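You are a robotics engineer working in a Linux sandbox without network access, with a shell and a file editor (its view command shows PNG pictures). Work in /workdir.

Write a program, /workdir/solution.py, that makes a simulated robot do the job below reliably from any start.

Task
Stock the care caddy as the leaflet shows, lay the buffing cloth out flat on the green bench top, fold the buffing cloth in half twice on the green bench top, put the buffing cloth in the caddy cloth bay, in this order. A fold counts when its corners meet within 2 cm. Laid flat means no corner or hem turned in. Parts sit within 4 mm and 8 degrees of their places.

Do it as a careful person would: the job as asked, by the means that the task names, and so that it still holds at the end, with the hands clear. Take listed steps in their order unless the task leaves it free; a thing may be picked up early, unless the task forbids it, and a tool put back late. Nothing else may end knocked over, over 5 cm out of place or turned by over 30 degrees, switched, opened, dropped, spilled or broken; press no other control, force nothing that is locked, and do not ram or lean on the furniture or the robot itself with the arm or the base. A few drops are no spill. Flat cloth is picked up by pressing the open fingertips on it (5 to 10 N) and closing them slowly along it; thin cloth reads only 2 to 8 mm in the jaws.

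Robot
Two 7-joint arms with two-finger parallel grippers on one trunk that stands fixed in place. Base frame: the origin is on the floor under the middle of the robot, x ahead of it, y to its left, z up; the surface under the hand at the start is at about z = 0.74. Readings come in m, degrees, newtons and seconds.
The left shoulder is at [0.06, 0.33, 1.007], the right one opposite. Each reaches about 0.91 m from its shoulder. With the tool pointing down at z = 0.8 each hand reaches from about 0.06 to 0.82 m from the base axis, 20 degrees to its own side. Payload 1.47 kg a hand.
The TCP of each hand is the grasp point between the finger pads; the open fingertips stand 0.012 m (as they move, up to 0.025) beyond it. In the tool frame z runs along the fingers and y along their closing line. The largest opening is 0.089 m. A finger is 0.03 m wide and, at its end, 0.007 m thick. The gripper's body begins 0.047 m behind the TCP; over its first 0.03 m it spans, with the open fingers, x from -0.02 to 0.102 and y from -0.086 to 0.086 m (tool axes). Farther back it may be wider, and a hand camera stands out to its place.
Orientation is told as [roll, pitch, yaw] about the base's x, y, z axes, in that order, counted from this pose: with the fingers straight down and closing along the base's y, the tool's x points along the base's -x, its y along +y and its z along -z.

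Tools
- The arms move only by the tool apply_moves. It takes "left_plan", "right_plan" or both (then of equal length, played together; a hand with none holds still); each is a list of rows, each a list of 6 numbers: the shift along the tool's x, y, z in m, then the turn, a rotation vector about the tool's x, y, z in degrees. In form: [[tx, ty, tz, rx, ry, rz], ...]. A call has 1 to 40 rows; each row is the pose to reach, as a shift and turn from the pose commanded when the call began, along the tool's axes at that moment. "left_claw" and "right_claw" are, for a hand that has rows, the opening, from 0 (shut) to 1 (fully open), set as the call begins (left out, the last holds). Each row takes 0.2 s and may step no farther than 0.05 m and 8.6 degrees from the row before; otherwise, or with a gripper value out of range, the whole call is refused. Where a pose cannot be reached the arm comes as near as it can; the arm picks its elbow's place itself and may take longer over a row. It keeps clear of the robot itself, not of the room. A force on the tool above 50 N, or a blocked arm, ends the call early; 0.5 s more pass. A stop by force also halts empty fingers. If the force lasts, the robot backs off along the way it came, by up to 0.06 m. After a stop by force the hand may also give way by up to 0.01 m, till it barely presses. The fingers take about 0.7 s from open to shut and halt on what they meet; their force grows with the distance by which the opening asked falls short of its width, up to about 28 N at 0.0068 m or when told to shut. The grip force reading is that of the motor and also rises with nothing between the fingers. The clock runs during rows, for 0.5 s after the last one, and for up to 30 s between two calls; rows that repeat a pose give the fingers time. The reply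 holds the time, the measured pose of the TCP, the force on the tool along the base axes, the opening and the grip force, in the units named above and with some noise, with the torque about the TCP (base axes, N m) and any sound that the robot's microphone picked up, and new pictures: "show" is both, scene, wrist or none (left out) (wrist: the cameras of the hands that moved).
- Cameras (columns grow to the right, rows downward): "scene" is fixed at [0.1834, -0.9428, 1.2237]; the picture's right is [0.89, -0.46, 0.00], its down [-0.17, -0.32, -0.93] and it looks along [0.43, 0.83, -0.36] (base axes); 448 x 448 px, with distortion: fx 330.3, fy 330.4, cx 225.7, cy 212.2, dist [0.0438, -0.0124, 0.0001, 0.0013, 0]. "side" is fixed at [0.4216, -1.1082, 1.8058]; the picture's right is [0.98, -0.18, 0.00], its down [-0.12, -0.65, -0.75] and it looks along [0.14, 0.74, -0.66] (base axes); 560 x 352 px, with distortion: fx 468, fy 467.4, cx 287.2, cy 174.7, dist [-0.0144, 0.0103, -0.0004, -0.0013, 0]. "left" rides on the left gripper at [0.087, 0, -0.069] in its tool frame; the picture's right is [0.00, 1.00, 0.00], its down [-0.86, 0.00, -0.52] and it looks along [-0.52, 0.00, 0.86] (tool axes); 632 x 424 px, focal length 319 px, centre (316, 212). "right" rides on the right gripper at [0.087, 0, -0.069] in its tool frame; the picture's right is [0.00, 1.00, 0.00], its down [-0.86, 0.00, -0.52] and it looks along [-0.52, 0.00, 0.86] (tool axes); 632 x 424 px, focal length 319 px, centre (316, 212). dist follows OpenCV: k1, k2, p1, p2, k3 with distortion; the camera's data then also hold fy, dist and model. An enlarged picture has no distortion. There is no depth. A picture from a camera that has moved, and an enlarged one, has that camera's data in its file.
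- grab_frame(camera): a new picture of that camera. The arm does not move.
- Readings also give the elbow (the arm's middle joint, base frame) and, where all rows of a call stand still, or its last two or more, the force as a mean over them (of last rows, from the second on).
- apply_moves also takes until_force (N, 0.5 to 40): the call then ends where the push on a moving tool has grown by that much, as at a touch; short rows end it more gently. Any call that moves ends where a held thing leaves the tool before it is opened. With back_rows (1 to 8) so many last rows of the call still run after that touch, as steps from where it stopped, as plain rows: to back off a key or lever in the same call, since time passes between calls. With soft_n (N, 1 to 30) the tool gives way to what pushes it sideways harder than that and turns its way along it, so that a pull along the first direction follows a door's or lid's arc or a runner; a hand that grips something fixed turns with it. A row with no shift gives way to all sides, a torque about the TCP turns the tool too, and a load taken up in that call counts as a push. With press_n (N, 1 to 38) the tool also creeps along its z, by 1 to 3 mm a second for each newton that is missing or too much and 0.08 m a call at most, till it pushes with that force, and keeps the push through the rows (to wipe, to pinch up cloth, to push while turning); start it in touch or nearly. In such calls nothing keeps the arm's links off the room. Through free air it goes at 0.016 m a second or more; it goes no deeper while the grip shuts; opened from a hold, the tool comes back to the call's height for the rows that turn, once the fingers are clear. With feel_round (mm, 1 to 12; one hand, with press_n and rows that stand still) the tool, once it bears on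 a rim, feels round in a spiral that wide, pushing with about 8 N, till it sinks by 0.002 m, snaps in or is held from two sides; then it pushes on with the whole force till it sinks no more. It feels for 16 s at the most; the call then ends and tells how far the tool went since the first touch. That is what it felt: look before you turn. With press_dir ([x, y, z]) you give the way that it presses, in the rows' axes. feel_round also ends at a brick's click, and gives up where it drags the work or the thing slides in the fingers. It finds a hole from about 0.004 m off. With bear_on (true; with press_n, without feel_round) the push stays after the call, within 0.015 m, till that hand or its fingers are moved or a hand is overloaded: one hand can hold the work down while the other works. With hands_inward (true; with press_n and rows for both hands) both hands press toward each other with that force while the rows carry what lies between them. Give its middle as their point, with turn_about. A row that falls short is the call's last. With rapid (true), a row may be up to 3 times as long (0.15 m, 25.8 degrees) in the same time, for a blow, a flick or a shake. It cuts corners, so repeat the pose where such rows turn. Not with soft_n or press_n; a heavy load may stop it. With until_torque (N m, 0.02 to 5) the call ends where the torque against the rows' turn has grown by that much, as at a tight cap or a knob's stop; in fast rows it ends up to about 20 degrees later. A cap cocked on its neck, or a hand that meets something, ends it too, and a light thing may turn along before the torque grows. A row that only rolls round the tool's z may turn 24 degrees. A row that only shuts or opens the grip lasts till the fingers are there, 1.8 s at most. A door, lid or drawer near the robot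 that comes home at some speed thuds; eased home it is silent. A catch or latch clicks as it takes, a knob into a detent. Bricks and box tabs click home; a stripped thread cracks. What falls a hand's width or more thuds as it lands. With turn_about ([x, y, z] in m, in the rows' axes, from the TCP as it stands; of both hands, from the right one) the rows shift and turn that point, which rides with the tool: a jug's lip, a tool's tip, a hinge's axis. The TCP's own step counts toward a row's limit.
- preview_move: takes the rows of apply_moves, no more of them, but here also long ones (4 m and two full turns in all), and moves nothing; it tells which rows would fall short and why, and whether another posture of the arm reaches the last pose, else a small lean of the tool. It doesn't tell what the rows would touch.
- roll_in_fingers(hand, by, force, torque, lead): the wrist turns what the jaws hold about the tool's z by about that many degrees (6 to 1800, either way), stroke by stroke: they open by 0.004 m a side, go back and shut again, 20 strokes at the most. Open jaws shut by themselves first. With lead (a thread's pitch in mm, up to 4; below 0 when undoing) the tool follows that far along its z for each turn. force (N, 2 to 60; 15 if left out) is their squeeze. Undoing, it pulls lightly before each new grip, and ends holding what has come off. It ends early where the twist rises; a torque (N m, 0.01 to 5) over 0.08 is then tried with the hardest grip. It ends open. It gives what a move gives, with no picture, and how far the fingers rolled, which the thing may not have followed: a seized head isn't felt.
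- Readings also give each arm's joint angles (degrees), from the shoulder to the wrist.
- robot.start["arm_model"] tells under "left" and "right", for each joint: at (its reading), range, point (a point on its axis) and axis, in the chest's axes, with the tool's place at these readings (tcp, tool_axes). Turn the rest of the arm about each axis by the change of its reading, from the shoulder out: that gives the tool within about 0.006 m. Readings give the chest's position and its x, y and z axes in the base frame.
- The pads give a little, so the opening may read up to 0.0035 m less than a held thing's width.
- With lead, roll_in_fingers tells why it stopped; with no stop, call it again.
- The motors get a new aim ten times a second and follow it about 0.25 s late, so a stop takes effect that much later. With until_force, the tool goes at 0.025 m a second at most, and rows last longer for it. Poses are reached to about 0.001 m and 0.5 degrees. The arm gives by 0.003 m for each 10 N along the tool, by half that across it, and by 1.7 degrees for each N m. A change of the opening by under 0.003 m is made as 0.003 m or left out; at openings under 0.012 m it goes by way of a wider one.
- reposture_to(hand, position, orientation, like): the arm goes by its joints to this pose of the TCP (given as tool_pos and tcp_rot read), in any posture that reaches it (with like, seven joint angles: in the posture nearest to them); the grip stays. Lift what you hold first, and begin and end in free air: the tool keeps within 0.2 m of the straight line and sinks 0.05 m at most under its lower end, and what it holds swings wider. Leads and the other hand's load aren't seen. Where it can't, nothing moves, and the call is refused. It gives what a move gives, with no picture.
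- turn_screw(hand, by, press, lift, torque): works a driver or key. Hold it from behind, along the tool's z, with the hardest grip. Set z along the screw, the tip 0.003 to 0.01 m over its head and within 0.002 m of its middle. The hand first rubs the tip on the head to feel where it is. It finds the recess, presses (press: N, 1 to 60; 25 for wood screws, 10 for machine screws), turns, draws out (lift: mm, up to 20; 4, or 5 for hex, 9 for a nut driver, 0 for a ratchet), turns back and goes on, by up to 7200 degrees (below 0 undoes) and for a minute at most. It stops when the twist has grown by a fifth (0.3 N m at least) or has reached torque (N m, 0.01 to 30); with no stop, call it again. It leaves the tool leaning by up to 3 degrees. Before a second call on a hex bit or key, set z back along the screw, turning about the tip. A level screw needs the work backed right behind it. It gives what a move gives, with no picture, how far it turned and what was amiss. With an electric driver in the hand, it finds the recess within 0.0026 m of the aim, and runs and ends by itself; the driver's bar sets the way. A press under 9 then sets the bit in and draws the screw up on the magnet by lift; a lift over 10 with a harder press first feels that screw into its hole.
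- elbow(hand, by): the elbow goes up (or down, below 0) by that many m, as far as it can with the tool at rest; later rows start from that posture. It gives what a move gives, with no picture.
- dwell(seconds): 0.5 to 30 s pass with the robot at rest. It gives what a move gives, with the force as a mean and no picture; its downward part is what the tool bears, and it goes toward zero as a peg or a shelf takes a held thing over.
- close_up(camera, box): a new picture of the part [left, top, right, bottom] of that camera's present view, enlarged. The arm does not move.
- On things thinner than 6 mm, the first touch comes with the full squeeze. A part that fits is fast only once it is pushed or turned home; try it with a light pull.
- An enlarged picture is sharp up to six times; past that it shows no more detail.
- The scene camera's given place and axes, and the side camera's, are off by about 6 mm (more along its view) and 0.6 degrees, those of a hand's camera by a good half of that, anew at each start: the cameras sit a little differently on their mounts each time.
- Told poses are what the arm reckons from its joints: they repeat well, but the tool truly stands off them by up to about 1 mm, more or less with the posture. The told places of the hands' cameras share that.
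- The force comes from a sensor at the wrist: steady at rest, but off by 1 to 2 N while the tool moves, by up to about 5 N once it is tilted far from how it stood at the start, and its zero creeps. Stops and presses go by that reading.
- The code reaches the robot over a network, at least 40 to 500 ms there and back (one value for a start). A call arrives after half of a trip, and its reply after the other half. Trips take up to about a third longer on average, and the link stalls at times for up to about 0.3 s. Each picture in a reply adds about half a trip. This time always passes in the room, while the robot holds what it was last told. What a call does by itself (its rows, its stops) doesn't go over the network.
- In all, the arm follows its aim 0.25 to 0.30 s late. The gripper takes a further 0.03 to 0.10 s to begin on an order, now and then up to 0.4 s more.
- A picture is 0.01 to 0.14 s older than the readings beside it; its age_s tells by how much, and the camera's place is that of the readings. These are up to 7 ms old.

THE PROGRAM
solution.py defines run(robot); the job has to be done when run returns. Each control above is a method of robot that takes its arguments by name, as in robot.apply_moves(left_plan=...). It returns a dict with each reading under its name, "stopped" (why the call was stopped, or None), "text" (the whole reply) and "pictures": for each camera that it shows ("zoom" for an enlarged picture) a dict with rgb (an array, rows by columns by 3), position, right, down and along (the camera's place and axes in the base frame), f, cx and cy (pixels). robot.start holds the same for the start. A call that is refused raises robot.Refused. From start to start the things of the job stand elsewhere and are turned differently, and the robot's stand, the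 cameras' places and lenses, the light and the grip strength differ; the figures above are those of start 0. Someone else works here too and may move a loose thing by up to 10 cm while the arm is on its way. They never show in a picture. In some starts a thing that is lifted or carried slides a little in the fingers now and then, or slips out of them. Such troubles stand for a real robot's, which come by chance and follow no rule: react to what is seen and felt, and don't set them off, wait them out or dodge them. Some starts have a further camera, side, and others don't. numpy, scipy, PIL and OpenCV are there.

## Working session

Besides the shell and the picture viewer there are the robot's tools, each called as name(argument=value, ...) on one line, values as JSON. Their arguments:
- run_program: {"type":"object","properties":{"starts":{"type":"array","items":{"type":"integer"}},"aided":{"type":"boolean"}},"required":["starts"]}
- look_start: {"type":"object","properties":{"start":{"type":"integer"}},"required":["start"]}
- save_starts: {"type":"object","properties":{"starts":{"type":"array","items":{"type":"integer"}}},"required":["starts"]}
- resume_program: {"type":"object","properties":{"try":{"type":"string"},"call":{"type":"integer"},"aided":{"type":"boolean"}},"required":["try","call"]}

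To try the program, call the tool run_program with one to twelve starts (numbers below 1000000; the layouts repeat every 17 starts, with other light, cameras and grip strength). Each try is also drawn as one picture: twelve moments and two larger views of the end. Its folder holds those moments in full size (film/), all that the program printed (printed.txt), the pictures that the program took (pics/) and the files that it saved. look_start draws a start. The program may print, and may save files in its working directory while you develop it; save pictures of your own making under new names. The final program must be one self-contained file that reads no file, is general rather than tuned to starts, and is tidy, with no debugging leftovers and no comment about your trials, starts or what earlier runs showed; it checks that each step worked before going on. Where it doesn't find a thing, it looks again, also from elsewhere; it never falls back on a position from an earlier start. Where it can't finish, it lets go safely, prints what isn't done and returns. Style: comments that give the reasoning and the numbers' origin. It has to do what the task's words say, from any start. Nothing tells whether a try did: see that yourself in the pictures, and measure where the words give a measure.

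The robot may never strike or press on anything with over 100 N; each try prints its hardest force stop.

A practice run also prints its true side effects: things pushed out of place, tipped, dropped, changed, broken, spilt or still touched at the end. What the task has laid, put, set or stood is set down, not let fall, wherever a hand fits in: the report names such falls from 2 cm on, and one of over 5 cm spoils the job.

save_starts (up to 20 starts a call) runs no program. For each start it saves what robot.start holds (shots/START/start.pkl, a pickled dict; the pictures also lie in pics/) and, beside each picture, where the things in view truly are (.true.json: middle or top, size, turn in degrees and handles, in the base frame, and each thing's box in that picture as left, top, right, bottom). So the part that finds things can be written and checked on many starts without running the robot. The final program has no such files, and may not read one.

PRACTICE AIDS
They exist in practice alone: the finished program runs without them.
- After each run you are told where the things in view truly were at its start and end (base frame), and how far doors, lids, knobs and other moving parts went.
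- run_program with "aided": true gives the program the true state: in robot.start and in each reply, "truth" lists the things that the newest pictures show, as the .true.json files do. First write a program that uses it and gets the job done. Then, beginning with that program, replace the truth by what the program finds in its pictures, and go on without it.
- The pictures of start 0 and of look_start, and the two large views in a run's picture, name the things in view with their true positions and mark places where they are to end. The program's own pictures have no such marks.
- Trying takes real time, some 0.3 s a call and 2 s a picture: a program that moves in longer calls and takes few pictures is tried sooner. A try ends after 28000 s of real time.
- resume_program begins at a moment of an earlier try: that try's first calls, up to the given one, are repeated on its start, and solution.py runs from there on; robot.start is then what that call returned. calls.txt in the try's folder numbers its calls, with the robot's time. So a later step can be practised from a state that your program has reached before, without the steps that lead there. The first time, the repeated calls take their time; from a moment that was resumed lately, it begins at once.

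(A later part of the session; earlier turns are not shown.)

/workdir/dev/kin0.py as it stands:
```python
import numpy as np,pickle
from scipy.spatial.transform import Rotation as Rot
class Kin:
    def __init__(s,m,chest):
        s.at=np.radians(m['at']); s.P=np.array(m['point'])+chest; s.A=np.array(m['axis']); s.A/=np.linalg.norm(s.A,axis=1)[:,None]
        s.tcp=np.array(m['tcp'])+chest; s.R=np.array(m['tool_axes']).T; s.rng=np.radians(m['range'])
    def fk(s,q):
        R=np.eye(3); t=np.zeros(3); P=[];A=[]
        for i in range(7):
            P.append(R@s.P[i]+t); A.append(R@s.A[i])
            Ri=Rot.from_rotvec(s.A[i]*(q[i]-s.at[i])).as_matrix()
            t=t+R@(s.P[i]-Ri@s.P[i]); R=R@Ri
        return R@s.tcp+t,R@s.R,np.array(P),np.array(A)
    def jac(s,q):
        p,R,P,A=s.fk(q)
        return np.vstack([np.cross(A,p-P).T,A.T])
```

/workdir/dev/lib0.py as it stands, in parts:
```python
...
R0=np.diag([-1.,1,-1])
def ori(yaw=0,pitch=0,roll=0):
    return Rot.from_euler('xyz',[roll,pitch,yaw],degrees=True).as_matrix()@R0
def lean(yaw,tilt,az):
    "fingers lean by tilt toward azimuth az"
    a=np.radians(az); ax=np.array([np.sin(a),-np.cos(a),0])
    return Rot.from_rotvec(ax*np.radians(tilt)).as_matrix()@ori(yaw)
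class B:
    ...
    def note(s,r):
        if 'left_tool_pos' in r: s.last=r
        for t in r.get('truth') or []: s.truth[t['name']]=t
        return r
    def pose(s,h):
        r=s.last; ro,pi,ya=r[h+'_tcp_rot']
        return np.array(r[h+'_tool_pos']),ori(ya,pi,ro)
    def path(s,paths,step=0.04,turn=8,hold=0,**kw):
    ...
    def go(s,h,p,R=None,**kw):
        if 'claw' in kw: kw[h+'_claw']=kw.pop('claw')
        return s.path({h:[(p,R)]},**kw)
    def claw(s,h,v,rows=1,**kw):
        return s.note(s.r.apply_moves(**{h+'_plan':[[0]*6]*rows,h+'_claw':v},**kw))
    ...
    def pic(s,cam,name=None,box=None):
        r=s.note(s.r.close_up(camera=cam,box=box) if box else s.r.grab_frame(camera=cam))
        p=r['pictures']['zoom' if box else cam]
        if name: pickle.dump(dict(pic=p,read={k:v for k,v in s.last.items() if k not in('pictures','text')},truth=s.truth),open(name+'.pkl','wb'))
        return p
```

```bash
cd /workdir; cat >> dev/kin0.py <<'E'
    def ik(s,q,p,R,n=30,sw=None):
        q=np.array(q,float)
        for _ in range(n):
            pp,RR,P,A=s.fk(q); e=np.r_[p-pp,Rot.from_matrix(R@RR.T).as_rotvec()]
            J=np.vstack([np.cross(A,pp-P).T,A.T])
            if sw is not None:
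                g=np.array([(s.swivel(q+1e-4*v)-s.swivel(q))/1e-4 for v in np.eye(7)])
                J=np.vstack([J,g*0.2]); e=np.r_[e,0.2*(sw-s.swivel(q))]
            dq=J.T@np.linalg.solve(J@J.T+1e-5*np.eye(len(e)),e)
            q+=dq*min(1,0.4/max(1e-9,abs(dq).max()))
            if abs(e).max()<1e-5: break
        return q
    def swivel(s,q):
        "positive: elbow toward +y side (left as seen from the shoulder)"
        p,R,P,A=s.fk(q); w=P[4]-P[0]; w/=np.linalg.norm(w); e=P[3]-P[0]
        l=np.cross([0,0,1],w); l/=np.linalg.norm(l); u=np.cross(w,l)
        return np.arctan2(e@l,e@u)
E
cat > dev/e2.py <<'E'
def run(robot):
    b=B(robot); K={h:Kin(robot.start['arm_model'][h],np.array(robot.start['chest position'])) for h in('left','right')}
    log=[]
    def rec(tag,h):
        q=b.last[h+'_joint angles']; log.append((tag,h,q,b.last[h+'_tool_pos'],b.last[h+'_tcp_rot']))
        print(tag,h,b.last['clock'],b.last[h+'_tool_pos'],b.last[h+'_tcp_rot'],q,b.last[h+'_elbow'],'sw %.1f'%np.degrees(K[h].swivel(np.radians(q))),b.last['stopped'] or '',flush=True)
    for h,sg in(('right',-1),('left',1)):
        rec('start',h)
        p,R=b.pose(h)
        for yaw in (45,90,135,180):
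            b.go(h,p,ori(sg*yaw)); rec('yaw',h)
        for P in ([0.45,sg*0.3,1.0],[0.6,sg*0.3,1.0],[0.45,sg*0.3,0.92],[0.35,sg*0.2,0.92],[0.45,sg*0.1,0.92],[0.45,sg*0.3,1.0]):
            b.go(h,P,ori(sg*180)); rec('mv',h)
        for sw in (-30,):
            p,R=b.pose(h); q=K[h].ik(np.radians(b.last[h+'_joint angles']),p,R,sw=np.radians(sg*sw))
            print('like',np.degrees(q).round(1))
            try:
                b.note(robot.reposture_to(hand=h,position=list(p),orientation=b.last[h+'_tcp_rot'],like=list(np.degrees(q)))); rec('repost',h); print(b.last['text'].split('\n')[-4:])
            except robot.Refused as e: print('refused',e)
            b.claw(h,1,rows=10); rec('still',h)
            for P in ([0.6,sg*0.3,1.0],[0.45,sg*0.3,0.92],[0.35,sg*0.2,0.92],[0.45,sg*0.1,0.92],[0.45,sg*0.3,1.0])*2:
                b.go(h,P,ori(sg*180)); rec('mv',h)
            b.note(robot.elbow(hand=h,by=-0.02)); rec('elbow down',h)
            b.note(robot.elbow(hand=h,by=0.2)); rec('elbow up',h)
        if h=='right': b.go(h,[0.4,-0.35,1.0],ori(-180))
    pickle.dump(log,open('log.pkl','wb'))
    # look at the left arm with the right camera
    for i,(P,tilt,az) in enumerate([([0.45,-0.1,1.05],60,90),([0.5,-0.1,1.2],70,130),([0.45,0.0,1.05],60,90)]):
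        R=lean(-270,tilt,az) if az==90 else lean(-230,tilt,az)
        b.go('right',P,R); rec('look','right'); b.pic('right',f'v{i}')
    b.go('left',[0.45,0.3,1.0],ori(90)); b.pic('right','v3')
    b.claw('left',0); b.pic('right','v4')
    b.go('left',[0.45,0.3,1.0],ori(180)); b.pic('right','v5')
    b.pic('side','s0'); b.pic('scene','s1')
E
cat dev/lib0.py dev/kin0.py dev/e2.py > solution.py
```

```text
(no output)
```

run_program(starts=[12], aided=true)

```text
start 12: the program ran to its end; ended at 89 s after 63 calls; force stops 0; side effects: none; picture: runs/005_start12/film.png
truly, at the start (base frame, m): guitar polish bottle middle [0.301, -0.18, 0.796], turned 37.0 degrees; lemon oil bottle middle [0.37, -0.057, 0.789], turned 36.0 degrees; fret paste tin middle [0.308, 0.043, 0.753], turned 35.0 degrees; string cleaner stick middle [0.31, -0.047, 0.78], turned 146.0 degrees; fret eraser middle [0.356, 0.217, 0.754], turned -167.0 degrees; dusting brush middle [0.421, 0.234, 0.79], turned -113.0 degrees; buffing cloth middle [0.554, 0.369, 0.765], its own corners [[0.506, 0.347, 0.741], [0.6, 0.295, 0.741], [0.508, 0.337, 0.797], [0.563, 0.488, 0.741]], 19% lying open; green bench top top [0.677, 0.235, 0.74], turned 90.0 degrees; caddy cloth bay top [0.532, 0.064, 0.746], turned 90.0 degrees; care caddy middle [0.532, -0.002, 0.757], turned -90.0 degrees; care kit leaflet middle [0.813, 0.095, 0.873], turned -70.0 degrees
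truly, at the end (base frame, m): guitar polish bottle middle [0.301, -0.18, 0.796], turned 37.0 degrees; lemon oil bottle middle [0.37, -0.057, 0.789], turned 36.0 degrees; fret paste tin middle [0.308, 0.043, 0.753], turned 35.0 degrees; string cleaner stick middle [0.31, -0.047, 0.78], turned 146.0 degrees; fret eraser middle [0.356, 0.217, 0.754], turned -167.0 degrees; dusting brush middle [0.421, 0.234, 0.79], turned -113.0 degrees; buffing cloth middle [0.554, 0.369, 0.765], its own corners [[0.506, 0.347, 0.741], [0.6, 0.295, 0.741], [0.508, 0.337, 0.797], [0.563, 0.488, 0.741]], 19% lying open; green bench top top [0.677, 0.235, 0.74], turned 90.0 degrees; caddy cloth bay top [0.532, 0.064, 0.746], turned 90.0 degrees; care caddy middle [0.532, -0.002, 0.757], turned -90.0 degrees; care kit leaflet middle [0.813, 0.095, 0.873], turned -70.0 degrees
 1.0041] sw -143.0 
['right_joint angles: [-8.5, -26.6, 4.4, 136.7, 2.0, 69.7, -5.3]', 'right_elbow: [-0.0231, -0.314, 1.2919]', 'chest position: [0.0001, -0.0002, 1.0069]', 'chest axes: [[1.0, 0.0, 0.0], [0.0, 1.0, 0.0], [0.0, 0.0, 1.0]]']
still left 61.7 [0.4871, 0.4157, 1.0586] [-0.3, 0.0, 65.9] [-152.5, -99.5, 29.3, 102.5, 87.7, 151.1, 175.4] [0.3349, 0.2159, 1.0041] sw -143.0 
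mv left 62.7 [0.4871, 0.4157, 1.0586] [-0.3, 0.0, 65.9] [-152.5, -99.5, 29.3, 102.5, 87.7, 151.1, 175.4] [0.3349, 0.2159, 1.0041] sw -143.0 
mv left 63.7 [0.4871, 0.4157, 1.0586] [-0.3, 0.0, 65.9] [-152.5, -99.5, 29.3, 102.5, 87.7, 151.1, 175.4] [0.3349, 0.2159, 1.0041] sw -143.0 
mv left 64.7 [0.4871, 0.4157, 1.0586] [-0.3, 0.0, 65.9] [-152.5, -99.5, 29.3, 102.5, 87.7, 151.1, 175.4] [0.3349, 0.2159, 1.0041] sw -143.0 
mv left 65.7 [0.4871, 0.4157, 1.0586] [-0.3, 0.0, 65.9] [-152.5, -99.5, 29.3, 102.5, 87.7, 151.1, 175.4] [0.3349, 0.2159, 1.0041] sw -143.0 
mv left 66.7 [0.4871, 0.4157, 1.0586] [-0.3, 0.0, 65.9] [-152.5, -99.5, 29.3, 102.5, 87.7, 151.1, 175.4] [0.3349, 0.2159, 1.0041] sw -143.0 
mv left 67.7 [0.4871, 0.4157, 1.0586] [-0.3, 0.0, 65.9] [-152.5, -99.5, 29.3, 102.5, 87.7, 151.1, 175.4] [0.3349, 0.2159, 1.0041] sw -143.0 
mv left 68.7 [0.4871, 0.4157, 1.0586] [-0.3, 0.0, 65.9] [-152.5, -99.5, 29.3, 102.5, 87.7, 151.1, 175.4] [0.3349, 0.2159, 1.0041] sw -143.0 
mv left 69.7 [0.4871, 0.4157, 1.0586] [-0.3, 0.0, 65.9] [-152.5, -99.5, 29.3, 102.5, 87.7, 151.1, 175.4] [0.3349, 0.2159, 1.0041] sw -143.0 
mv left 70.7 [0.4871, 0.4157, 1.0586] [-0.3, 0.0, 65.9] [-152.5, -99.5, 29.3, 102.5, 87.7, 151.1, 175.4] [0.3349, 0.2159, 1.0041] sw -143.0 
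mv left 71.6 [0.4871, 0.4157, 1.0586] [-0.3, 0.0, 65.9] [-152.5, -99.5, 29.3, 102.5, 87.7, 151.1, 175.4] [0.3349, 0.2159, 1.0041] sw -143.0 
elbow down left 72.8 [0.4869, 0.416, 1.0586] [-0.3, -0.1, 65.9] [-154.1, -100.4, 27.7, 102.5, 89.1, 152.7, 175.2] [0.3381, 0.2229, 1.0] sw -145.3 
elbow up left 73.9 [0.4869, 0.4161, 1.0587] [-0.3, 0.1, 65.9] [-152.0, -99.1, 30.0, 102.5, 87.2, 150.5, 175.3] [0.3341, 0.214, 1.0061] sw -142.0 
look right 77.5 [0.4503, -0.1002, 1.0498] [0.6, -59.7, 89.6] [-4.9, -12.6, 9.6, 132.2, 66.7, 73.2, 65.3] [0.0469, -0.3198, 1.304] sw 2.4 
look right 79.9 [0.4997, -0.1014, 1.2007] [-1.6, -70.0, 131.5] [-5.4, 27.7, 10.3, 65.1, 59.6, 122.4, 73.0] [0.242, -0.338, 1.243] sw -5.5 
look right 82.4 [0.449, 0.0001, 1.0499] [0.3, -60.2, 90.0] [5.4, -8.5, 15.5, 128.9, 73.6, 60.2, 69.7] [0.0649, -0.3148, 1.304] sw 2.6
```

```bash
cd /workdir; cut -c1-250 runs/005_start12/printed.txt
```

```text
start right 0.0 [0.4605, -0.0453, 1.0193] [0.0, 0.0, 0.1] [23.7, 2.6, 11.9, 105.3, -0.6, 72.1, -144.2] [0.1152, -0.294, 1.297] sw -0.6 
yaw right 1.9 [0.4606, -0.0456, 1.0194] [0.0, 0.0, -45.3] [24.3, 2.6, 11.4, 105.3, -0.6, 72.2, -98.8] [0.1152, -0.294, 1.297] sw -0.6 
yaw right 3.9 [0.4604, -0.0455, 1.0194] [0.0, -0.1, -90.0] [24.8, 2.7, 10.8, 105.2, -0.6, 72.3, -54.2] [0.1152, -0.294, 1.297] sw -0.6 
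yaw right 5.8 [0.4605, -0.0451, 1.0194] [0.0, -0.1, -135.0] [25.4, 2.7, 10.2, 105.1, -0.5, 72.3, -9.2] [0.1151, -0.2932, 1.297] sw -0.6 
yaw right 7.8 [0.4606, -0.0455, 1.0195] [-0.1, -0.1, -179.8] [26.0, 2.7, 9.6, 105.2, -0.4, 72.3, 35.5] [0.1149, -0.2941, 1.297] sw -0.5 
mv right 10.1 [0.45, -0.2999, 0.9988] [-0.3, 0.0, 180.0] [12.0, -16.4, -7.0, 128.4, -1.8, 67.8, 6.0] [0.029, -0.343, 1.303] sw -2.5 
mv right 11.6 [0.6003, -0.2997, 1.0017] [0.1, 0.1, 179.9] [10.5, 12.8, -8.2, 95.5, 1.8, 71.7, 2.1] [0.1749, -0.316, 1.2808] sw 2.0 
mv right 13.4 [0.4501, -0.3001, 0.919] [0.1, 0.3, 180.0] [11.4, -11.9, -6.7, 137.9, -1.9, 53.6, 6.0] [0.0521, -0.3381, 1.3039] sw -1.5 
mv right 15.1 [0.3494, -0.2005, 0.9204] [0.1, -0.1, -180.0] [21.2, -27.2, 2.8, 150.6, 1.5, 56.7, 22.9] [-0.0219, -0.3589, 1.2919] sw 1.5 
mv right 16.9 [0.4503, -0.0996, 0.919] [0.1, -0.3, -180.0] [22.9, 0.2, 7.7, 124.9, 0.1, 55.2, 30.5] [0.1062, -0.3029, 1.2999] sw -0.0 
mv right 18.9 [0.4503, -0.3007, 1.0002] [-0.3, 0.0, -179.8] [11.3, -16.4, -6.4, 128.2, -1.7, 68.0, 5.6] [0.0291, -0.3421, 1.303] sw -2.3 
like [-59.3 -29.9  53.4 127.   25.   73.7 -17.6]
repost right 21.3 [0.4508, -0.3004, 1.0003] [-0.2, 0.0, -179.6] [-61.4, -31.2, 54.8, 126.7, 26.3, 74.3, -18.9] [0.0372, -0.1989, 1.2732] sw 31.8 
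['right_joint angles: [-61.4, -31.2, 54.8, 126.7, 26.3, 74.3, -18.9]', 'right_elbow: [0.0372, -0.1989, 1.2732]', 'chest position: [0.0002, -0.0002, 1.0069]', 'chest axes: [[1.0, 0.0, -0.0001], [0.0, 1.0, 0.0], [0.0001, 0.0, 1.0]]']
still right 24.2 [0.4507, -0.3005, 1.0004] [-0.2, 0.1, -179.6] [-61.2, -31.2, 54.7, 126.8, 26.3, 74.2, -18.9] [0.0372, -0.1989, 1.2732] sw 31.8 
mv right 25.9 [0.5997, -0.3008, 0.9991] [-0.1, -0.3, -180.0] [-122.2, -26.5, 112.3, 94.5, 25.2, 76.4, -14.0] [0.1799, -0.2299, 1.2599] sw 27.6 
mv right 27.8 [0.4502, -0.2998, 0.9197] [-0.1, 0.2, 180.0] [-60.2, -24.6, 60.6, 136.5, 25.2, 58.6, -15.8] [0.0509, -0.222, 1.2842] sw 23.9 
mv right 29.4 [0.3497, -0.1988, 0.92] [0.1, 0.5, 179.9] [-35.8, -47.3, 53.7, 148.3, 39.2, 69.2, -8.8] [-0.073, -0.182, 1.228] sw 44.2 
mv right 31.0 [0.4511, -0.1, 0.9202] [-0.1, -0.5, 179.9] [-65.1, -30.8, 86.7, 122.6, 34.8, 64.5, 4.2] [0.0458, -0.1739, 1.26] sw 33.6 
mv right 33.2 [0.4496, -0.301, 0.9989] [0.1, -0.2, 179.9] [-60.1, -30.5, 54.1, 127.0, 25.2, 73.8, -17.6] [0.036, -0.203, 1.2748] sw 30.8 
mv right 34.9 [0.6004, -0.2983, 1.0004] [-0.1, 0.1, 180.0] [-50.5, 25.1, 65.9, 94.8, -23.5, 75.5, 19.3] [0.188, -0.41, 1.2631] sw -25.8 
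mv right 36.7 [0.4502, -0.3018, 0.9208] [0.1, 0.4, -179.9] [-59.3, -24.5, 59.5, 136.7, 24.7, 58.4, -15.7] [0.0489, -0.2232, 1.2849] sw 23.6 
mv right 38.3 [0.349, -0.1991, 0.9191] [0.1, 0.0, -179.9] [-35.9, -46.9, 53.7, 148.1, 38.8, 69.4, -8.9] [-0.0708, -0.183, 1.2302] sw 43.8 
mv right 40.1 [0.4516, -0.1004, 0.9205] [-0.3, -0.4, 179.8] [-64.9, -30.4, 86.5, 122.7, 34.6, 64.3, 4.4] [0.0459, -0.176, 1.261] sw 33.2 
mv right 42.1 [0.4492, -0.2996, 1.0005] [-0.1, 0.1, -179.9] [-58.5, -30.0, 52.9, 127.2, 24.7, 73.5, -17.1] [0.0339, -0.207, 1.277] sw 29.9 
elbow down right 43.3 [0.4494, -0.2996, 1.0007] [0.1, 0.1, -179.9] [-67.6, -37.0, 58.2, 126.4, 31.6, 77.3, -23.1] [0.0418, -0.1699, 1.2581] sw 39.5 
elbow up right 45.3 [0.4492, -0.3, 1.0005] [0.1, 0.0, -180.0] [-8.5, -16.8, 11.7, 128.2, 3.5, 68.2, 1.3] [0.0272, -0.314, 1.3021] sw 4.2 
start left 46.5 [0.487, 0.4161, 1.0582] [0.0, 0.0, 0.0] [-87.4, -23.7, 63.4, 110.3, 21.3, 81.5, 150.6] [0.103, 0.2321, 1.2849] sw -27.7 
yaw left 48.5 [0.487, 0.4167, 1.0579] [0.0, 0.1, 45.1] [-110.6, -52.5, 64.7, 107.2, 46.4, 98.3, 175.3] [0.1809, 0.1419, 1.203] sw -65.9 
yaw left 50.0 [0.4874, 0.4158, 1.0582] [-0.2, -0.2, 65.9] [-152.5, -99.7, 29.2, 102.5, 87.7, 151.0, 175.3] [0.3352, 0.216, 1.003] sw -143.2 
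yaw left 51.0 [0.4871, 0.4157, 1.0586] [-0.3, 0.0, 65.9] [-152.5, -99.5, 29.3, 102.5, 87.7, 151.1, 175.4] [0.3349, 0.2159, 1.0041] sw -143.0 
yaw left 52.0 [0.4871, 0.4157, 1.0586] [-0.3, 0.0, 65.9] [-152.5, -99.5, 29.3, 102.5, 87.7, 151.1, 175.4] [0.3349, 0.2159, 1.0041] sw -143.0 
mv left 53.0 [0.4871, 0.4157, 1.0586] [-0.3, 0.0, 65.9] [-152.5, -99.5, 29.3, 102.5, 87.7, 151.1, 175.4] [0.3349, 0.2159, 1.0041] sw -143.0 
mv left 54.0 [0.4871, 0.4157, 1.0586] [-0.3, 0.0, 65.9] [-152.5, -99.5, 29.3, 102.5, 87.7, 151.1, 175.4] [0.3349, 0.2159, 1.0041] sw -143.0 
mv left 55.0 [0.4871, 0.4157, 1.0586] [-0.3, 0.0, 65.9] [-152.5, -99.5, 29.3, 102.5, 87.7, 151.1, 175.4] [0.3349, 0.2159, 1.0041] sw -143.0 
mv left 56.0 [0.4871, 0.4157, 1.0586] [-0.3, 0.0, 65.9] [-152.5, -99.5, 29.3, 102.5, 87.7, 151.1, 175.4] [0.3349, 0.2159, 1.0041] sw -143.0 
mv left 57.0 [0.4871, 0.4157, 1.0586] [-0.3, 0.0, 65.9] [-152.5, -99.5, 29.3, 102.5, 87.7, 151.1, 175.4] [0.3349, 0.2159, 1.0041] sw -143.0 
mv left 57.9 [0.4871, 0.4157, 1.0586] [-0.3, 0.0, 65.9] [-152.5, -99.5, 29.3, 102.5, 87.7, 151.1, 175.4] [0.3349, 0.2159, 1.0041] sw -143.0 
like [-89.1 -25.5  63.9 110.4  23.2  82.  215. ]
repost left 59.0 [0.4871, 0.4157, 1.0586] [-0.3, 0.0, 65.9] [-152.5, -99.5, 29.3, 102.5, 87.7, 151.1, 175.4] [0.3349, 0.2159, 1.0041] sw -143.0 
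['right_joint angles: [-8.5, -26.6, 4.4, 136.7, 2.0, 69.7, -5.3]', 'right_elbow: [-0.0231, -0.314, 1.2919]', 'chest position: [0.0001, -0.0002, 1.0069]', 'chest axes: [[1.0, 0.0, 0.0], [0.0, 1.0, 0.0], [0.0, 0.0, 1.0]]']
still left 61.7 [0.4871, 0.4157, 1.0586] [-0.3, 0.0, 65.9] [-152.5, -99.5, 29.3, 102.5, 87.7, 151.1, 175.4] [0.3349, 0.2159, 1.0041] sw -143.0 
mv left 62.7 [0.4871, 0.4157, 1.0586] [-0.3, 0.0, 65.9] [-152.5, -99.5, 29.3, 102.5, 87.7, 151.1, 175.4] [0.3349, 0.2159, 1.0041] sw -143.0 
mv left 63.7 [0.4871, 0.4157, 1.0586] [-0.3, 0.0, 65.9] [-152.5, -99.5, 29.3, 102.5, 87.7, 151.1, 175.4] [0.3349, 0.2159, 1.0041] sw -143.0 
mv left 64.7 [0.4871, 0.4157, 1.0586] [-0.3, 0.0, 65.9] [-152.5, -99.5, 29.3, 102.5, 87.7, 151.1, 175.4] [0.3349, 0.2159, 1.0041] sw -143.0 
mv left 65.7 [0.4871, 0.4157, 1.0586] [-0.3, 0.0, 65.9] [-152.5, -99.5, 29.3, 102.5, 87.7, 151.1, 175.4] [0.3349, 0.2159, 1.0041] sw -143.0 
mv left 66.7 [0.4871, 0.4157, 1.0586] [-0.3, 0.0, 65.9] [-152.5, -99.5, 29.3, 102.5, 87.7, 151.1, 175.4] [0.3349, 0.2159, 1.0041] sw -143.0 
mv left 67.7 [0.4871, 0.4157, 1.0586] [-0.3, 0.0, 65.9] [-152.5, -99.5, 29.3, 102.5, 87.7, 151.1, 175.4] [0.3349, 0.2159, 1.0041] sw -143.0 
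mv left 68.7 [0.4871, 0.4157, 1.0586] [-0.3, 0.0, 65.9] [-152.5, -99.5, 29.3, 102.5, 87.7, 151.1, 175.4] [0.3349, 0.2159, 1.0041] sw -143.0 
mv left 69.7 [0.4871, 0.4157, 1.0586] [-0.3, 0.0, 65.9] [-152.5, -99.5, 29.3, 102.5, 87.7, 151.1, 175.4] [0.3349, 0.2159, 1.0041] sw -143.0 
mv left 70.7 [0.4871, 0.4157, 1.0586] [-0.3, 0.0, 65.9] [-152.5, -99.5, 29.3, 102.5, 87.7, 151.1, 175.4] [0.3349, 0.2159, 1.0041] sw -143.0 
mv left 71.6 [0.4871, 0.4157, 1.0586] [-0.3, 0.0, 65.9] [-152.5, -99.5, 29.3, 102.5, 87.7, 151.1, 175.4] [0.3349, 0.2159, 1.0041] sw -143.0 
elbow down left 72.8 [0.4869, 0.416, 1.0586] [-0.3, -0.1, 65.9] [-154.1, -100.4, 27.7, 102.5, 89.1, 152.7, 175.2] [0.3381, 0.2229, 1.0] sw -145.3 
elbow up left 73.9 [0.4869, 0.4161, 1.0587] [-0.3, 0.1, 65.9] [-152.0, -99.1, 30.0, 102.5, 87.2, 150.5, 175.3] [0.3341, 0.214, 1.0061] sw -142.0 
look right 77.5 [0.4503, -0.1002, 1.0498] [0.6, -59.7, 89.6] [-4.9, -12.6, 9.6, 132.2, 66.7, 73.2, 65.3] [0.0469, -0.3198, 1.304] sw 2.4 
look right 79.9 [0.4997, -0.1014, 1.2007] [-1.6, -70.0, 131.5] [-5.4, 27.7, 10.3, 65.1, 59.6, 122.4, 73.0] [0.242, -0.338, 1.243] sw -5.5 
look right 82.4 [0.449, 0.0001, 1.0499] [0.3, -60.2, 90.0] [5.4, -8.5, 15.5, 128.9, 73.6, 60.2, 69.7] [0.0649, -0.3148, 1.304] sw 2.6 
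```

```bash
cd /workdir; cat > dev/fitik.py <<'E'
import sys;sys.path.insert(0,'dev')
from kin0 import *
from lib0 import ori
np.set_printoptions(precision=1,suppress=True,linewidth=150)
d=pickle.load(open('shots/12/start.pkl','rb'))
K=Kin(d['arm_model']['right'],np.array(d['chest position']))
log=[l for l in pickle.load(open('runs/005_start12/log.pkl','rb')) if l[1]=='right' and l[0]!='look']
for a,b in zip(log,log[1:]):
    if b[0] not in('mv','yaw'): continue
    q=np.radians(a[2]); p0,R0,_,_=K.fk(q); p1,R1,_,_=K.fk(np.radians(b[2])); rv=Rot.from_matrix(R0.T@R1).as_rotvec()
    for t in np.linspace(0,1,21)[1:]:
        q=K.ik(q,p0+(p1-p0)*t,R0@Rot.from_rotvec(rv*t).as_matrix())
    print(np.array(b[2]),np.degrees(q), '%.1f %.1f'%(np.degrees(K.swivel(np.radians(b[2]))),np.degrees(K.swivel(q))))
E
python3 dev/fitik.py; python3 -c "
import cv2,pickle,numpy as np
L=lambda n:pickle.load(open(f'runs/005_start12/{n}.pkl','rb'))['pic']['rgb'][:,:,::-1]
ims=[L(f'v{k}') for k in range(3)]+[cv2.resize(L('s0'),(632,424))]
cv2.imwrite('v/a.png',np.vstack([np.hstack(ims[k*2:k*2+2]) for k in range(2)]))
"
```

```text
[ 24.3   2.6  11.4 105.3  -0.6  72.2 -98.8] [ 24.6   2.6  11.1 105.3  -0.6  72.2 -98.8] -0.6 -0.6
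[ 24.8   2.7  10.8 105.2  -0.6  72.3 -54.2] [ 25.1   2.7  10.5 105.2  -0.6  72.3 -54.2] -0.6 -0.6
[ 25.4   2.7  10.2 105.1  -0.5  72.3  -9.2] [ 25.7   2.7   9.9 105.1  -0.5  72.3  -9.2] -0.6 -0.5
[ 26.    2.7   9.6 105.2  -0.4  72.3  35.5] [ 26.3   2.7   9.3 105.2  -0.4  72.3  35.5] -0.5 -0.5
[ 12.  -16.4  -7.  128.4  -1.8  67.8   6. ] [ 12.8 -16.4  -7.7 128.4  -2.   67.8   6.2] -2.5 -2.7
[10.5 12.8 -8.2 95.5  1.8 71.7  2.1] [10.8 12.8 -8.6 95.5  1.9 71.7  2. ] 2.0 2.1
[ 11.4 -11.9  -6.7 137.9  -1.9  53.6   6. ] [ 11.8 -11.9  -7.1 137.9  -2.   53.6   6.1] -1.5 -1.6
[ 21.2 -27.2   2.8 150.6   1.5  56.7  22.9] [ 19.1 -27.3   4.8 150.6   2.6  56.7  22. ] 1.5 2.6
[ 22.9   0.2   7.7 124.9   0.1  55.2  30.5] [ 23.2   0.2   7.3 124.9   0.1  55.2  30.5] -0.0 -0.0
[ 11.3 -16.4  -6.4 128.2  -1.7  68.    5.6] [ 11.9 -16.4  -6.9 128.2  -1.9  68.    5.7] -2.3 -2.5
[-122.2  -26.5  112.3   94.5   25.2   76.4  -14. ] [-122.7  -25.9  113.2   94.6   24.5   76.1  -13.5] 27.6 26.8
[-60.2 -24.6  60.6 136.5  25.2  58.6 -15.8] [-61.  -25.2  61.2 136.4  25.9  58.9 -16.3] 23.9 24.6
[-35.8 -47.3  53.7 148.3  39.2  69.2  -8.8] [-35.7 -47.2  53.7 148.3  39.2  69.2  -8.8] 44.2 44.1
[-65.1 -30.8  86.7 122.6  34.8  64.5   4.2] [-65.1 -31.1  86.6 122.6  35.1  64.7   4. ] 33.6 33.9
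[-60.1 -30.5  54.1 127.   25.2  73.8 -17.6] [-59.7 -30.3  53.9 127.   24.9  73.7 -17.4] 30.8 30.5
[-50.5  25.1  65.9  94.8 -23.5  75.5  19.3] [-122.2  -25.6  113.2   94.7   24.3   75.8  -13.2] -25.8 26.6
[-59.3 -24.5  59.5 136.7  24.7  58.4 -15.7] [-60.1 -25.   60.1 136.6  25.3  58.6 -16.2] 23.6 24.2
[-35.9 -46.9  53.7 148.1  38.8  69.4  -8.9] [-35.6 -46.6  53.5 148.1  38.5  69.2  -8.6] 43.8 43.3
[-64.9 -30.4  86.5 122.7  34.6  64.3   4.4] [-65.  -30.7  86.4 122.7  34.9  64.5   4.2] 33.2 33.5
[-58.5 -30.   52.9 127.2  24.7  73.5 -17.1] [-59.  -30.4  53.3 127.2  25.1  73.7 -17.4] 29.9 30.4
```

View /workdir/v/a.png

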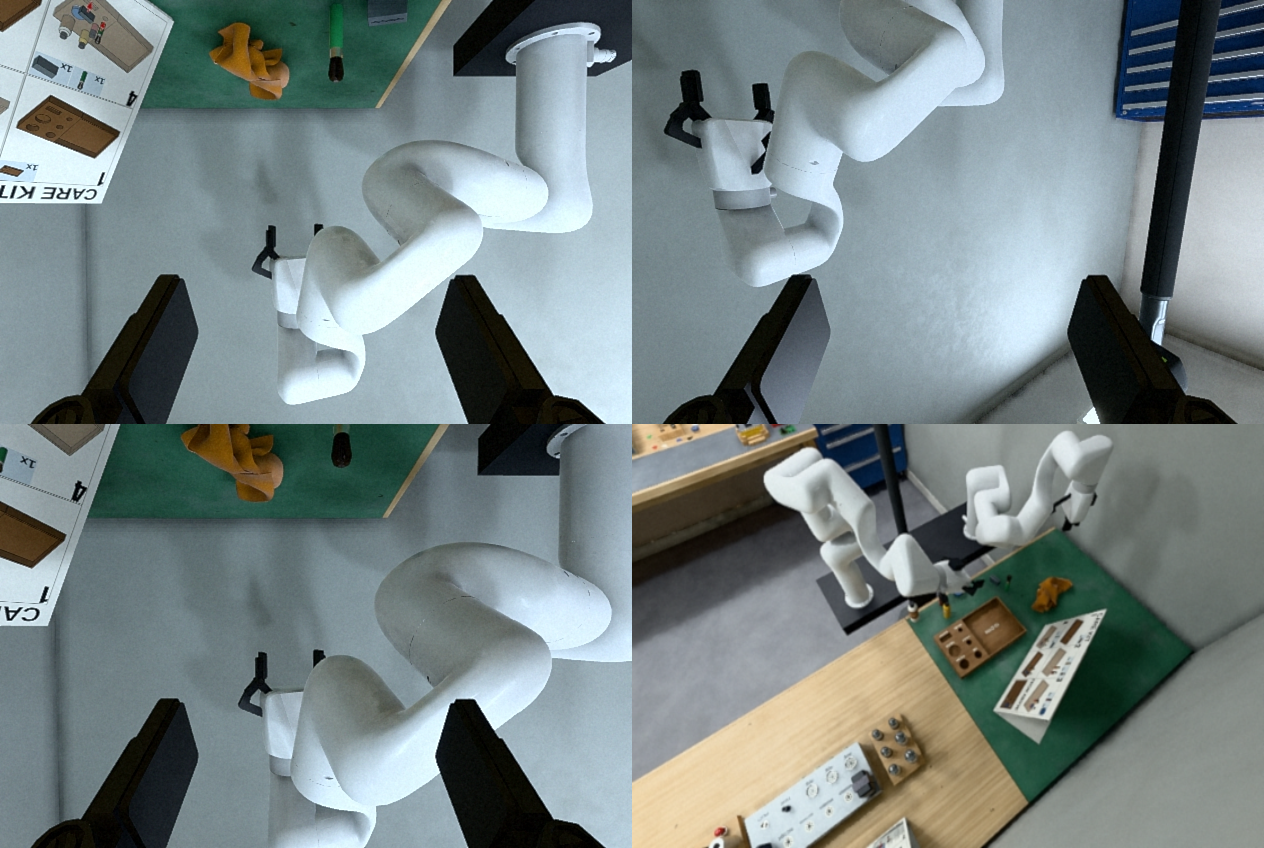

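```bash
cd /workdir; cat > dev/a_motion.py <<'E'
import cv2
import numpy as np
from scipy import ndimage, optimize
from scipy.spatial.transform import Rotation

HANDS = ("left", "right")
OTHER = {"left": "right", "right": "left"}
UP = np.array([0.0, 0.0, 1.0])

# ---------------------------------------------------------------------------
# The hand, from the robot's description
# ---------------------------------------------------------------------------
FINGERS_DOWN = np.diag([-1.0, 1.0, -1.0])   # tool axes at roll = pitch = yaw = 0
FULL_OPENING = 0.089
CAMERA_AT = np.array([0.087, 0.0, -0.069])  # in the tool's frame


class Failed(Exception):
    """A step could not be done; the text says which."""


def tip_length(opening):
    """How far the fingertips stand beyond the TCP. They swing on links, from
    0.012 m when open to 0.025 m (the values between: touched on the bench)."""
    return float(np.interp(opening, [0.0, 0.022, 0.044, 0.067, 0.089],
                           [0.0242, 0.025, 0.0237, 0.0195, 0.012]))


def turn(axis, angle):
    """Rotation matrix about a unit axis, angle in radians (Rodrigues)."""
    x, y, z = axis
    cross = np.array([[0, -z, y], [z, 0, -x], [-y, x, 0]])
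    return np.eye(3) + np.sin(angle) * cross + (1 - np.cos(angle)) * cross @ cross


def rotvec(matrix):
    return Rotation.from_matrix(matrix).as_rotvec()


def heading(degrees):
    """Level unit vector at that angle from the base's x."""
    return np.array([np.cos(np.radians(degrees)), np.sin(np.radians(degrees)), 0.0])


def bearing(vector):
    return float(np.degrees(np.arctan2(vector[1], vector[0])))


def wrap(degrees, period=360.0):
    return (degrees + period / 2) % period - period / 2


def unit(vector):
    return np.asarray(vector, float) / max(np.linalg.norm(vector), 1e-9)


def at(xy, z):
    return np.array([xy[0], xy[1], z], float)


def attitude(yaw, lean=0.0, toward=0.0):
    """Tool axes: fingers down, turned by yaw, then leant so that the tips
    swing by `lean` degrees toward the heading `toward`."""
    return (turn(np.cross(heading(toward), UP), np.radians(lean))
            @ turn(UP, np.radians(yaw)) @ FINGERS_DOWN)


# ---------------------------------------------------------------------------
# Kinematics. The robot does not keep its arms off the room, so every path is
# first played through on this model.
# ---------------------------------------------------------------------------
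class Chain:
    """One arm, built from robot.start["arm_model"]."""

    def __init__(self, model, chest):
        self.zero = np.radians(model["at"])
        self.limits = np.radians(model["range"])
        self.points = np.array(model["point"]) + chest
        self.axes = np.array([unit(a) for a in model["axis"]])
        self.tcp = np.array(model["tcp"]) + chest
        self.tool = np.array(model["tool_axes"]).T
        self.shoulder = self.points[0]

    def forward(self, q):
        """TCP, tool axes, and each joint's point and axis at the angles q."""
        rot, shift = np.eye(3), np.zeros(3)
        points, axes = np.empty((7, 3)), np.empty((7, 3))
        for i in range(7):
            points[i] = rot @ self.points[i] + shift
            axes[i] = rot @ self.axes[i]
            rot = rot @ turn(self.axes[i], q[i] - self.zero[i])
            shift = points[i] - rot @ self.points[i]
        return rot @ self.tcp + shift, rot @ self.tool, points, axes

    @staticmethod
    def swivel(points):
        """Angle of the elbow about the line shoulder-wrist; 0 is on top, and
        it grows toward the robot's left."""
        line = unit(points[4] - points[0])
        left = unit(np.cross(UP, line))
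        elbow = points[3] - points[0]
        return np.arctan2(elbow @ left, elbow @ np.cross(line, left))

    def solve(self, q, pos, rot, swivel=None, rounds=8):
        """Joint angles for a pose by least-norm steps from q, which is how
        the robot itself picks its elbow. None if the pose is not reached."""
        q = np.array(q, float)
        for _ in range(rounds):
            p, r, points, axes = self.forward(q)
            error = np.r_[pos - p, rotvec(rot @ r.T)]
            jac = np.vstack([np.cross(axes, p - points).T, axes.T])
            if swivel is not None:
                now = self.swivel(points)
                slope = [(self.swivel(self.forward(q + 1e-4 * e)[2]) - now) / 1e-4
                         for e in np.eye(7)]
                jac = np.vstack([jac, 0.2 * np.array(slope)])
                error = np.r_[error, 0.2 * (swivel - now)]
            if np.abs(error).max() < 3e-4:
                return q
            step = jac.T @ np.linalg.solve(jac @ jac.T + 1e-5 * np.eye(len(error)), error)
            q += step * min(1.0, 0.4 / np.abs(step).max())
        return None

    def posture(self, pos, rot, swivel):
        """Joint angles with the elbow above, swung by `swivel` (radians)."""
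        azimuth = np.radians(bearing(pos - self.shoulder))
        sense = self.axes[0][2]        # the left arm counts its odd joints the other way
        side = np.sign(swivel)
        seed = np.array([sense * (azimuth - 1.3 * side), -0.5 * abs(side),
                         sense * 1.3 * side, 1.9, 0.0, 1.2, 0.0])
        r = self.forward(seed)[1]
        seed[6] = -sense * np.arctan2(rot[:, 0] @ r[:, 1], rot[:, 0] @ r[:, 0]) * -1
        q = self.solve(seed, pos, rot, swivel, rounds=40)
        if q is None:
            return None
        q[0::2] = wrap(q[0::2], 2 * np.pi)
        return q

    def spheres(self, q):
        """Centres and radii of spheres round the links. The housings at the
        elbow stand 0.115 m out to one side, those at the wrist 0.08 m; the
        hand's are from the description, with the camera on its stalk."""
        p, r, points, axes = self.forward(q)
        elbow, wrist = points[3], points[4]
        housing = elbow + 0.07 * axes[3]
        arm = [elbow, housing, points[2], 0.6 * housing + 0.4 * wrist, 0.3 * elbow + 0.7 * wrist,
               wrist + 0.035 * axes[5], wrist - 0.035 * axes[5], points[6]]
        hand = [(0, 0, -0.20), (0, 0.02, -0.10), (0, -0.02, -0.10), (0, 0.055, -0.055),
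                (0, -0.055, -0.055), (0.09, 0.02, -0.08), (0.09, -0.02, -0.08)]
        return (np.vstack([arm, p + np.array(hand) @ r.T]),
                np.array([0.048] * 8 + [0.045, 0.04, 0.04, 0.03, 0.03, 0.027, 0.027]))


def between(start, goal, share, spin):
    """The pose part of the way from start to goal. `spin` adds whole turns
    about the fingers' axis, to go round the way that joint 7 has room for."""
    (p0, r0), (p1, r1) = start, goal
    axis = np.cross(r0[:, 2], r1[:, 2])
    swing = np.arctan2(np.linalg.norm(axis), r0[:, 2] @ r1[:, 2])
    axis = unit(axis)
    rest = (turn(axis, swing) @ r0).T @ r1
    twist = np.arctan2(rest[1, 0], rest[0, 0]) + 2 * np.pi * spin
    return (p0 + share * (p1 - p0), turn(axis, share * swing) @ r0 @ turn(UP, share * twist),
            np.degrees(np.hypot(swing, twist)))


class Rig:
    """The robot, moved by poses in the base frame."""

    # The left elbow leans inward, away from the wall beside the bench, and far
    # enough that the upper arm never passes the upright, where it could flip.
    SWIVEL = {"left": np.radians(-35.0), "right": 0.0}
    # Room kept to the joints' ends (degrees): near them the robot swings its elbow.
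    MARGIN = np.radians([12, 12, 12, 22, 12, 12, 35])

    def __init__(self, robot):
        self.robot = robot
        self.now = robot.start
        chest = np.array(robot.start["chest position"])
        self.chain = {h: Chain(robot.start["arm_model"][h], chest) for h in HANDS}
        self.mount = {h: np.zeros(6) for h in HANDS}   # the cameras' errors, once measured
        self.wall_y = None
        self.obstacles = []      # functions: sphere centres -> their distances

    def call(self, name, **args):
        reply = getattr(self.robot, name)(**args)
        if "left_tool_pos" in reply:
            self.now = reply
        return reply

    def pose(self, hand):
        rot = Rotation.from_euler("xyz", self.now[hand + "_tcp_rot"], degrees=True)
        return np.array(self.now[hand + "_tool_pos"]), rot.as_matrix() @ FINGERS_DOWN

    def joints(self, hand):
        return np.radians(self.now[hand + "_joint angles"])

    def opening(self, hand):
        return self.now[hand + "_gripper_width"]

    def force(self, hand):
        return np.array(self.now[hand + "_wrist_force"])

    # -- planning -------------------------------------------------------------
    def room(self, hand, q):
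        """The arm's least distance from the wall and the other obstacles."""
        centres, radii = self.chain[hand].spheres(q)
        least = 1.0 if self.wall_y is None else (self.wall_y - centres[:, 1] - radii).min()
        for distance in self.obstacles:
            least = min(least, (distance(centres) - radii).min())
        return least

    def slack(self, hand, q):
        """The least room that any joint has beyond its margin (radians)."""
        low, high = self.chain[hand].limits.T
        return (np.minimum(q - low, high - q) - self.MARGIN).min()

    def follow(self, hand, q, poses):
        """Joint angles after the poses, or None if the arm falls short or
        comes too near a joint's end or an obstacle (unless it is leaving)."""
        slack, room = min(self.slack(hand, q) - 0.03, 0), min(self.room(hand, q) - 0.004, 0.008)
        for pos, rot in poses:
            q = self.chain[hand].solve(q, pos, rot)
            if q is None or self.slack(hand, q) < slack or self.room(hand, q) < room:
                return None
        return q

    def fits(self, hand, poses):
        """Whether the hand, in its usual posture, can go through these poses."""
        q = self.chain[hand].posture(*poses[0], self.SWIVEL[hand])
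        if q is None or self.slack(hand, q) < 0 or self.room(hand, q) < 0.012:
            return False
        rows = self.rows({hand: poses[0]}, {hand: poses[1:]}, 0.08, 20.0)[hand]
        return self.follow(hand, q, rows) is not None

    @staticmethod
    def rows(starts, paths, step, degrees, spins=None):
        """The hands' paths, cut alike into rows of at most step and degrees."""
        here = dict(starts)
        rows = {h: [] for h in paths}
        for i in range(len(next(iter(paths.values())))):
            spin = {h: spins[h] if spins and i == 0 else 0 for h in paths}
            count = max(max(np.linalg.norm(paths[h][i][0] - here[h][0]) / step,
                            between(here[h], paths[h][i], 0, spin[h])[2] / degrees) for h in paths)
            count = max(1, int(np.ceil(count)))
            for h in paths:
                rows[h] += [between(here[h], paths[h][i], k / count, spin[h])[:2]
                            for k in range(1, count + 1)]
                here[h] = paths[h][i]
        return rows

    # -- moving ---------------------------------------------------------------
    def play(self, paths, step=0.04, degrees=8.0, hold=0, grip=None, **options):
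        """Move the hands together through their lists of (position, axes)."""
        starts = {h: self.pose(h) for h in paths}
        spins = {}
        for h in paths:
            for spin in (0, 1, -1):
                trial = self.rows({h: starts[h]}, {h: paths[h]}, 0.04, 10.0, {h: spin})[h]
                if self.follow(h, self.joints(h), trial) is not None:
                    spins[h] = spin
                    break
            else:
                raise Failed(f"the {h} arm has no clear way to {np.round(paths[h][-1][0], 3)}")
        rows = self.rows(starts, paths, step, degrees, spins)
        rows = {h: r + r[-1:] * hold for h, r in rows.items()}
        count = len(next(iter(rows.values())))
        for first in range(0, count, 40):
            for h in paths:
                pos, rot = starts[h]
                part = rows[h][first:first + 40]
                options[h + "_plan"] = [np.r_[(p - pos) @ rot, np.degrees(rotvec(rot.T @ r))].tolist()
                                        for p, r in part]
                if grip is not None:
                    options[h + "_claw"] = float(np.clip(grip / FULL_OPENING, 0, 1))
                starts[h] = part[-1]
            reply = self.call("apply_moves", **options)
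            if reply["stopped"]:
                break
        return reply

    def go(self, hand, pos, rot=None, **options):
        rot = self.pose(hand)[1] if rot is None else rot
        return self.play({hand: [(np.asarray(pos, float), rot)]}, **options)

    def grip(self, hands, opening, rows=1, **options):
        """Set the opening (m) with the arms at rest."""
        for h in [hands] if isinstance(hands, str) else hands:
            options[h + "_plan"] = [[0.0] * 6] * rows
            options[h + "_claw"] = float(np.clip(opening / FULL_OPENING, 0, 1))
        return self.call("apply_moves", **options)

    def settle_elbow(self, hand, tolerance=8.0):
        """Bring the elbow back to its usual place; the tool stays."""
        chain, (pos, rot) = self.chain[hand], self.pose(hand)
        q = self.joints(hand)
        goal = chain.posture(pos, rot, self.SWIVEL[hand])
        if goal is None or self.slack(hand, goal) < -0.2:
            return
        if np.abs(goal - q).max() < np.radians(tolerance):
            return
        self.call("reposture_to", hand=hand, position=pos.tolist(),
                  orientation=list(self.now[hand + "_tcp_rot"]), like=np.degrees(goal).tolist())
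E
cat > dev/t_kin.py <<'E'
import sys,pickle,time; sys.path.insert(0,'dev')
from a_motion import *
np.set_printoptions(precision=1,suppress=True,linewidth=150)
class Rb: pass
for s in range(17):
    r=Rb(); r.start=pickle.load(open(f'shots/{s}/start.pkl','rb')); g=Rig(r)
    print(s,*[(np.degrees(g.joints(h)),round(float(np.degrees(Chain.swivel(g.chain[h].forward(g.joints(h))[2]))))) for h in HANDS])
for h,p in (('left',[.45,.2,1.]),('right',[.45,-.2,1.]),('left',[.7,.3,.8]),('left',[.35,.35,1.1])):
  for yaw in (0,90,180,270):
    t=time.time(); q=g.chain[h].posture(np.array(p),attitude(yaw),g.SWIVEL[h]); print(h,yaw,None if q is None else np.degrees(q),round(time.time()-t,3))
E
python3 dev/t_kin.py
```

```text
0 (array([  38.8,  -17.8,  -15. ,  120.3,   -4.6,   77.1, -154.2]), 6) (array([  63.7,  -30.1,  -25.1,  121.3,  -12.3,   86.5, -137.6]), -20)
1 (array([  30.5,   -6.7,  -18. ,  117.4,   -2.3,   69. , -166.5]), 2) (array([  81.3,  -28.4,  -49.6,  124.5,  -21.9,   75.8, -139.1]), -28)
2 (array([  26.2,  -20.7,   -6. ,  120.3,   -2.1,   80.3, -159. ]), 3) (array([  59.9,  -24.8,  -21.9,  119.9,   -9. ,   83.3, -139.1]), -14)
3 (array([  43.4,  -16.8,   -6.4,  115.1,   -1.8,   81.7, -142.6]), 3) (array([  82.3,  -25.2,  -50.7,  124.3,  -20.2,   73.3, -139.6]), -24)
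4 (array([  44.5,  -18.2,   -7.9,  119.3,   -2.5,   78.7, -142.6]), 3) (array([  76.2,  -38.5,  -44. ,  124.7,  -25.7,   85.6, -138.8]), -39)
5 (array([  55.1,  -16.8,  -41.7,  126. ,  -12. ,   67.1, -160.6]), 13) (array([  37.1,   -7.1,   -7.6,  109.7,   -1. ,   77.2, -150.2]), -1)
6 (array([  53.5,  -10.1,  -24. ,  114.2,   -4.2,   75.1, -149.1]), 5) (array([  84.4,  -17.9,  -72.1,  117.9,  -18.3,   68.6, -159.9]), -20)
7 (array([  44.7,  -30.8,  -23. ,  121.8,  -11.7,   87. , -154.8]), 19) (array([  25.8,   -3.8,    5.2,  106.9,    0.3,   76.8, -149.2]), 0)
8 (array([  39.8,  -13.9,  -13.8,  118.6,   -3.4,   75. , -152.7]), 4) (array([  86.1,  -22. ,  -51.3,  115.2,  -17.4,   79.5, -139.8]), -23)
9 (array([  25.3,  -18.4,   -4.2,  126.4,   -1.4,   71.9, -158.3]), 2) (array([  84.4,  -26. ,  -50.2,  118.5,  -20.1,   79.5, -139. ]), -27)
10 (array([  40. ,  -13.1,  -26.8,  121.1,   -6.2,   70.7, -164.1]), 7) (array([  81. ,  -32.4,  -48.4,  123.9,  -24.1,   79.9, -138. ]), -32)
11 (array([  64.9,  -27.6,  -55.8,  116.4,  -22.8,   80.7, -163.7]), 30) (array([  16.4,    3. ,   14. ,   96. ,   -0.7,   81. , -149.5]), -1)
12 (array([-87.5, -23.8,  63.4, 110.3,  21.4,  81.5, 150.6]), -28) (array([  23.7,    2.6,   11.9,  105.3,   -0.6,   72.1, -144.2]), -1)
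13 (array([  68.8,  -30.6,  -50.9,  119. ,  -23.5,   82.2, -154.4]), 32) (array([  83.4,  -18.1,  -50.5,  118.2,  -14.3,   74.1, -141.5]), -18)
14 (array([  51. ,   -7.5,  -21.6,  119.1,   -2.9,   67.8, -149.1]), 3) (array([  83.4,  -26.8,  -48.4,  115.5,  -19.8,   83.5, -139.5]), -28)
15 (array([  39.4,  -14.8,  -13.8,  114.8,   -3.5,   79.7, -153.1]), 5) (array([  82.1,  -28.2,  -46.9,  114.2,  -20.2,   86.1, -139.7]), -30)
16 (array([  49.7,  -10.3,  -20.8,  115.1,   -3.8,   74.6, -149.7]), 5) (array([  76.4,  -39.2,  -42.6,  121.2,  -25.4,   89.8, -139. ]), -40)
left 0 [-56.4 -32.1  62.4 122.9  29.1  75.3 173.8] 0.007
left 90 [-56.4 -32.1  62.4 122.9  29.1  75.3 -96.2] 0.007
left 180 [-56.4 -32.1  62.4 122.9  29.1  75.3  -6.2] 0.006
left 270 [-56.4 -32.1  62.4 122.9  29.1  75.3  83.8] 0.007
right 0 [  18.4  -12.3    0.1  124.5    0.    67.8 -161.6] 0.008
right 90 [ 18.4 -12.3   0.1 124.5   0.   67.8 108.4] 0.007
right 180 [ 18.4 -12.3   0.1 124.5   0.   67.8  18.4] 0.007
right 270 [ 18.4 -12.3   0.1 124.5   0.   67.8 -71.6] 0.004
left 0 [-146.8  -53.9  134.9   79.5   40.    63.   161.8] 0.009
left 90 [-146.8  -53.9  134.9   79.5   40.    63.  -108.2] 0.012
left 180 [-146.8  -53.9  134.9   79.5   40.    63.   -18.2] 0.012
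left 270 [-146.8  -53.9  134.9   79.5   40.    63.    71.8] 0.008
left 0 [-47.9 -42.8  27.5 125.9  18.3  93.3 154.1] 0.007
left 90 [ -47.9  -42.8   27.5  125.9   18.3   93.3 -115.9] 0.008
left 180 [-47.9 -42.8  27.5 125.9  18.3  93.3 -25.9] 0.008
left 270 [-47.9 -42.8  27.5 125.9  18.3  93.3  64.1] 0.007
```

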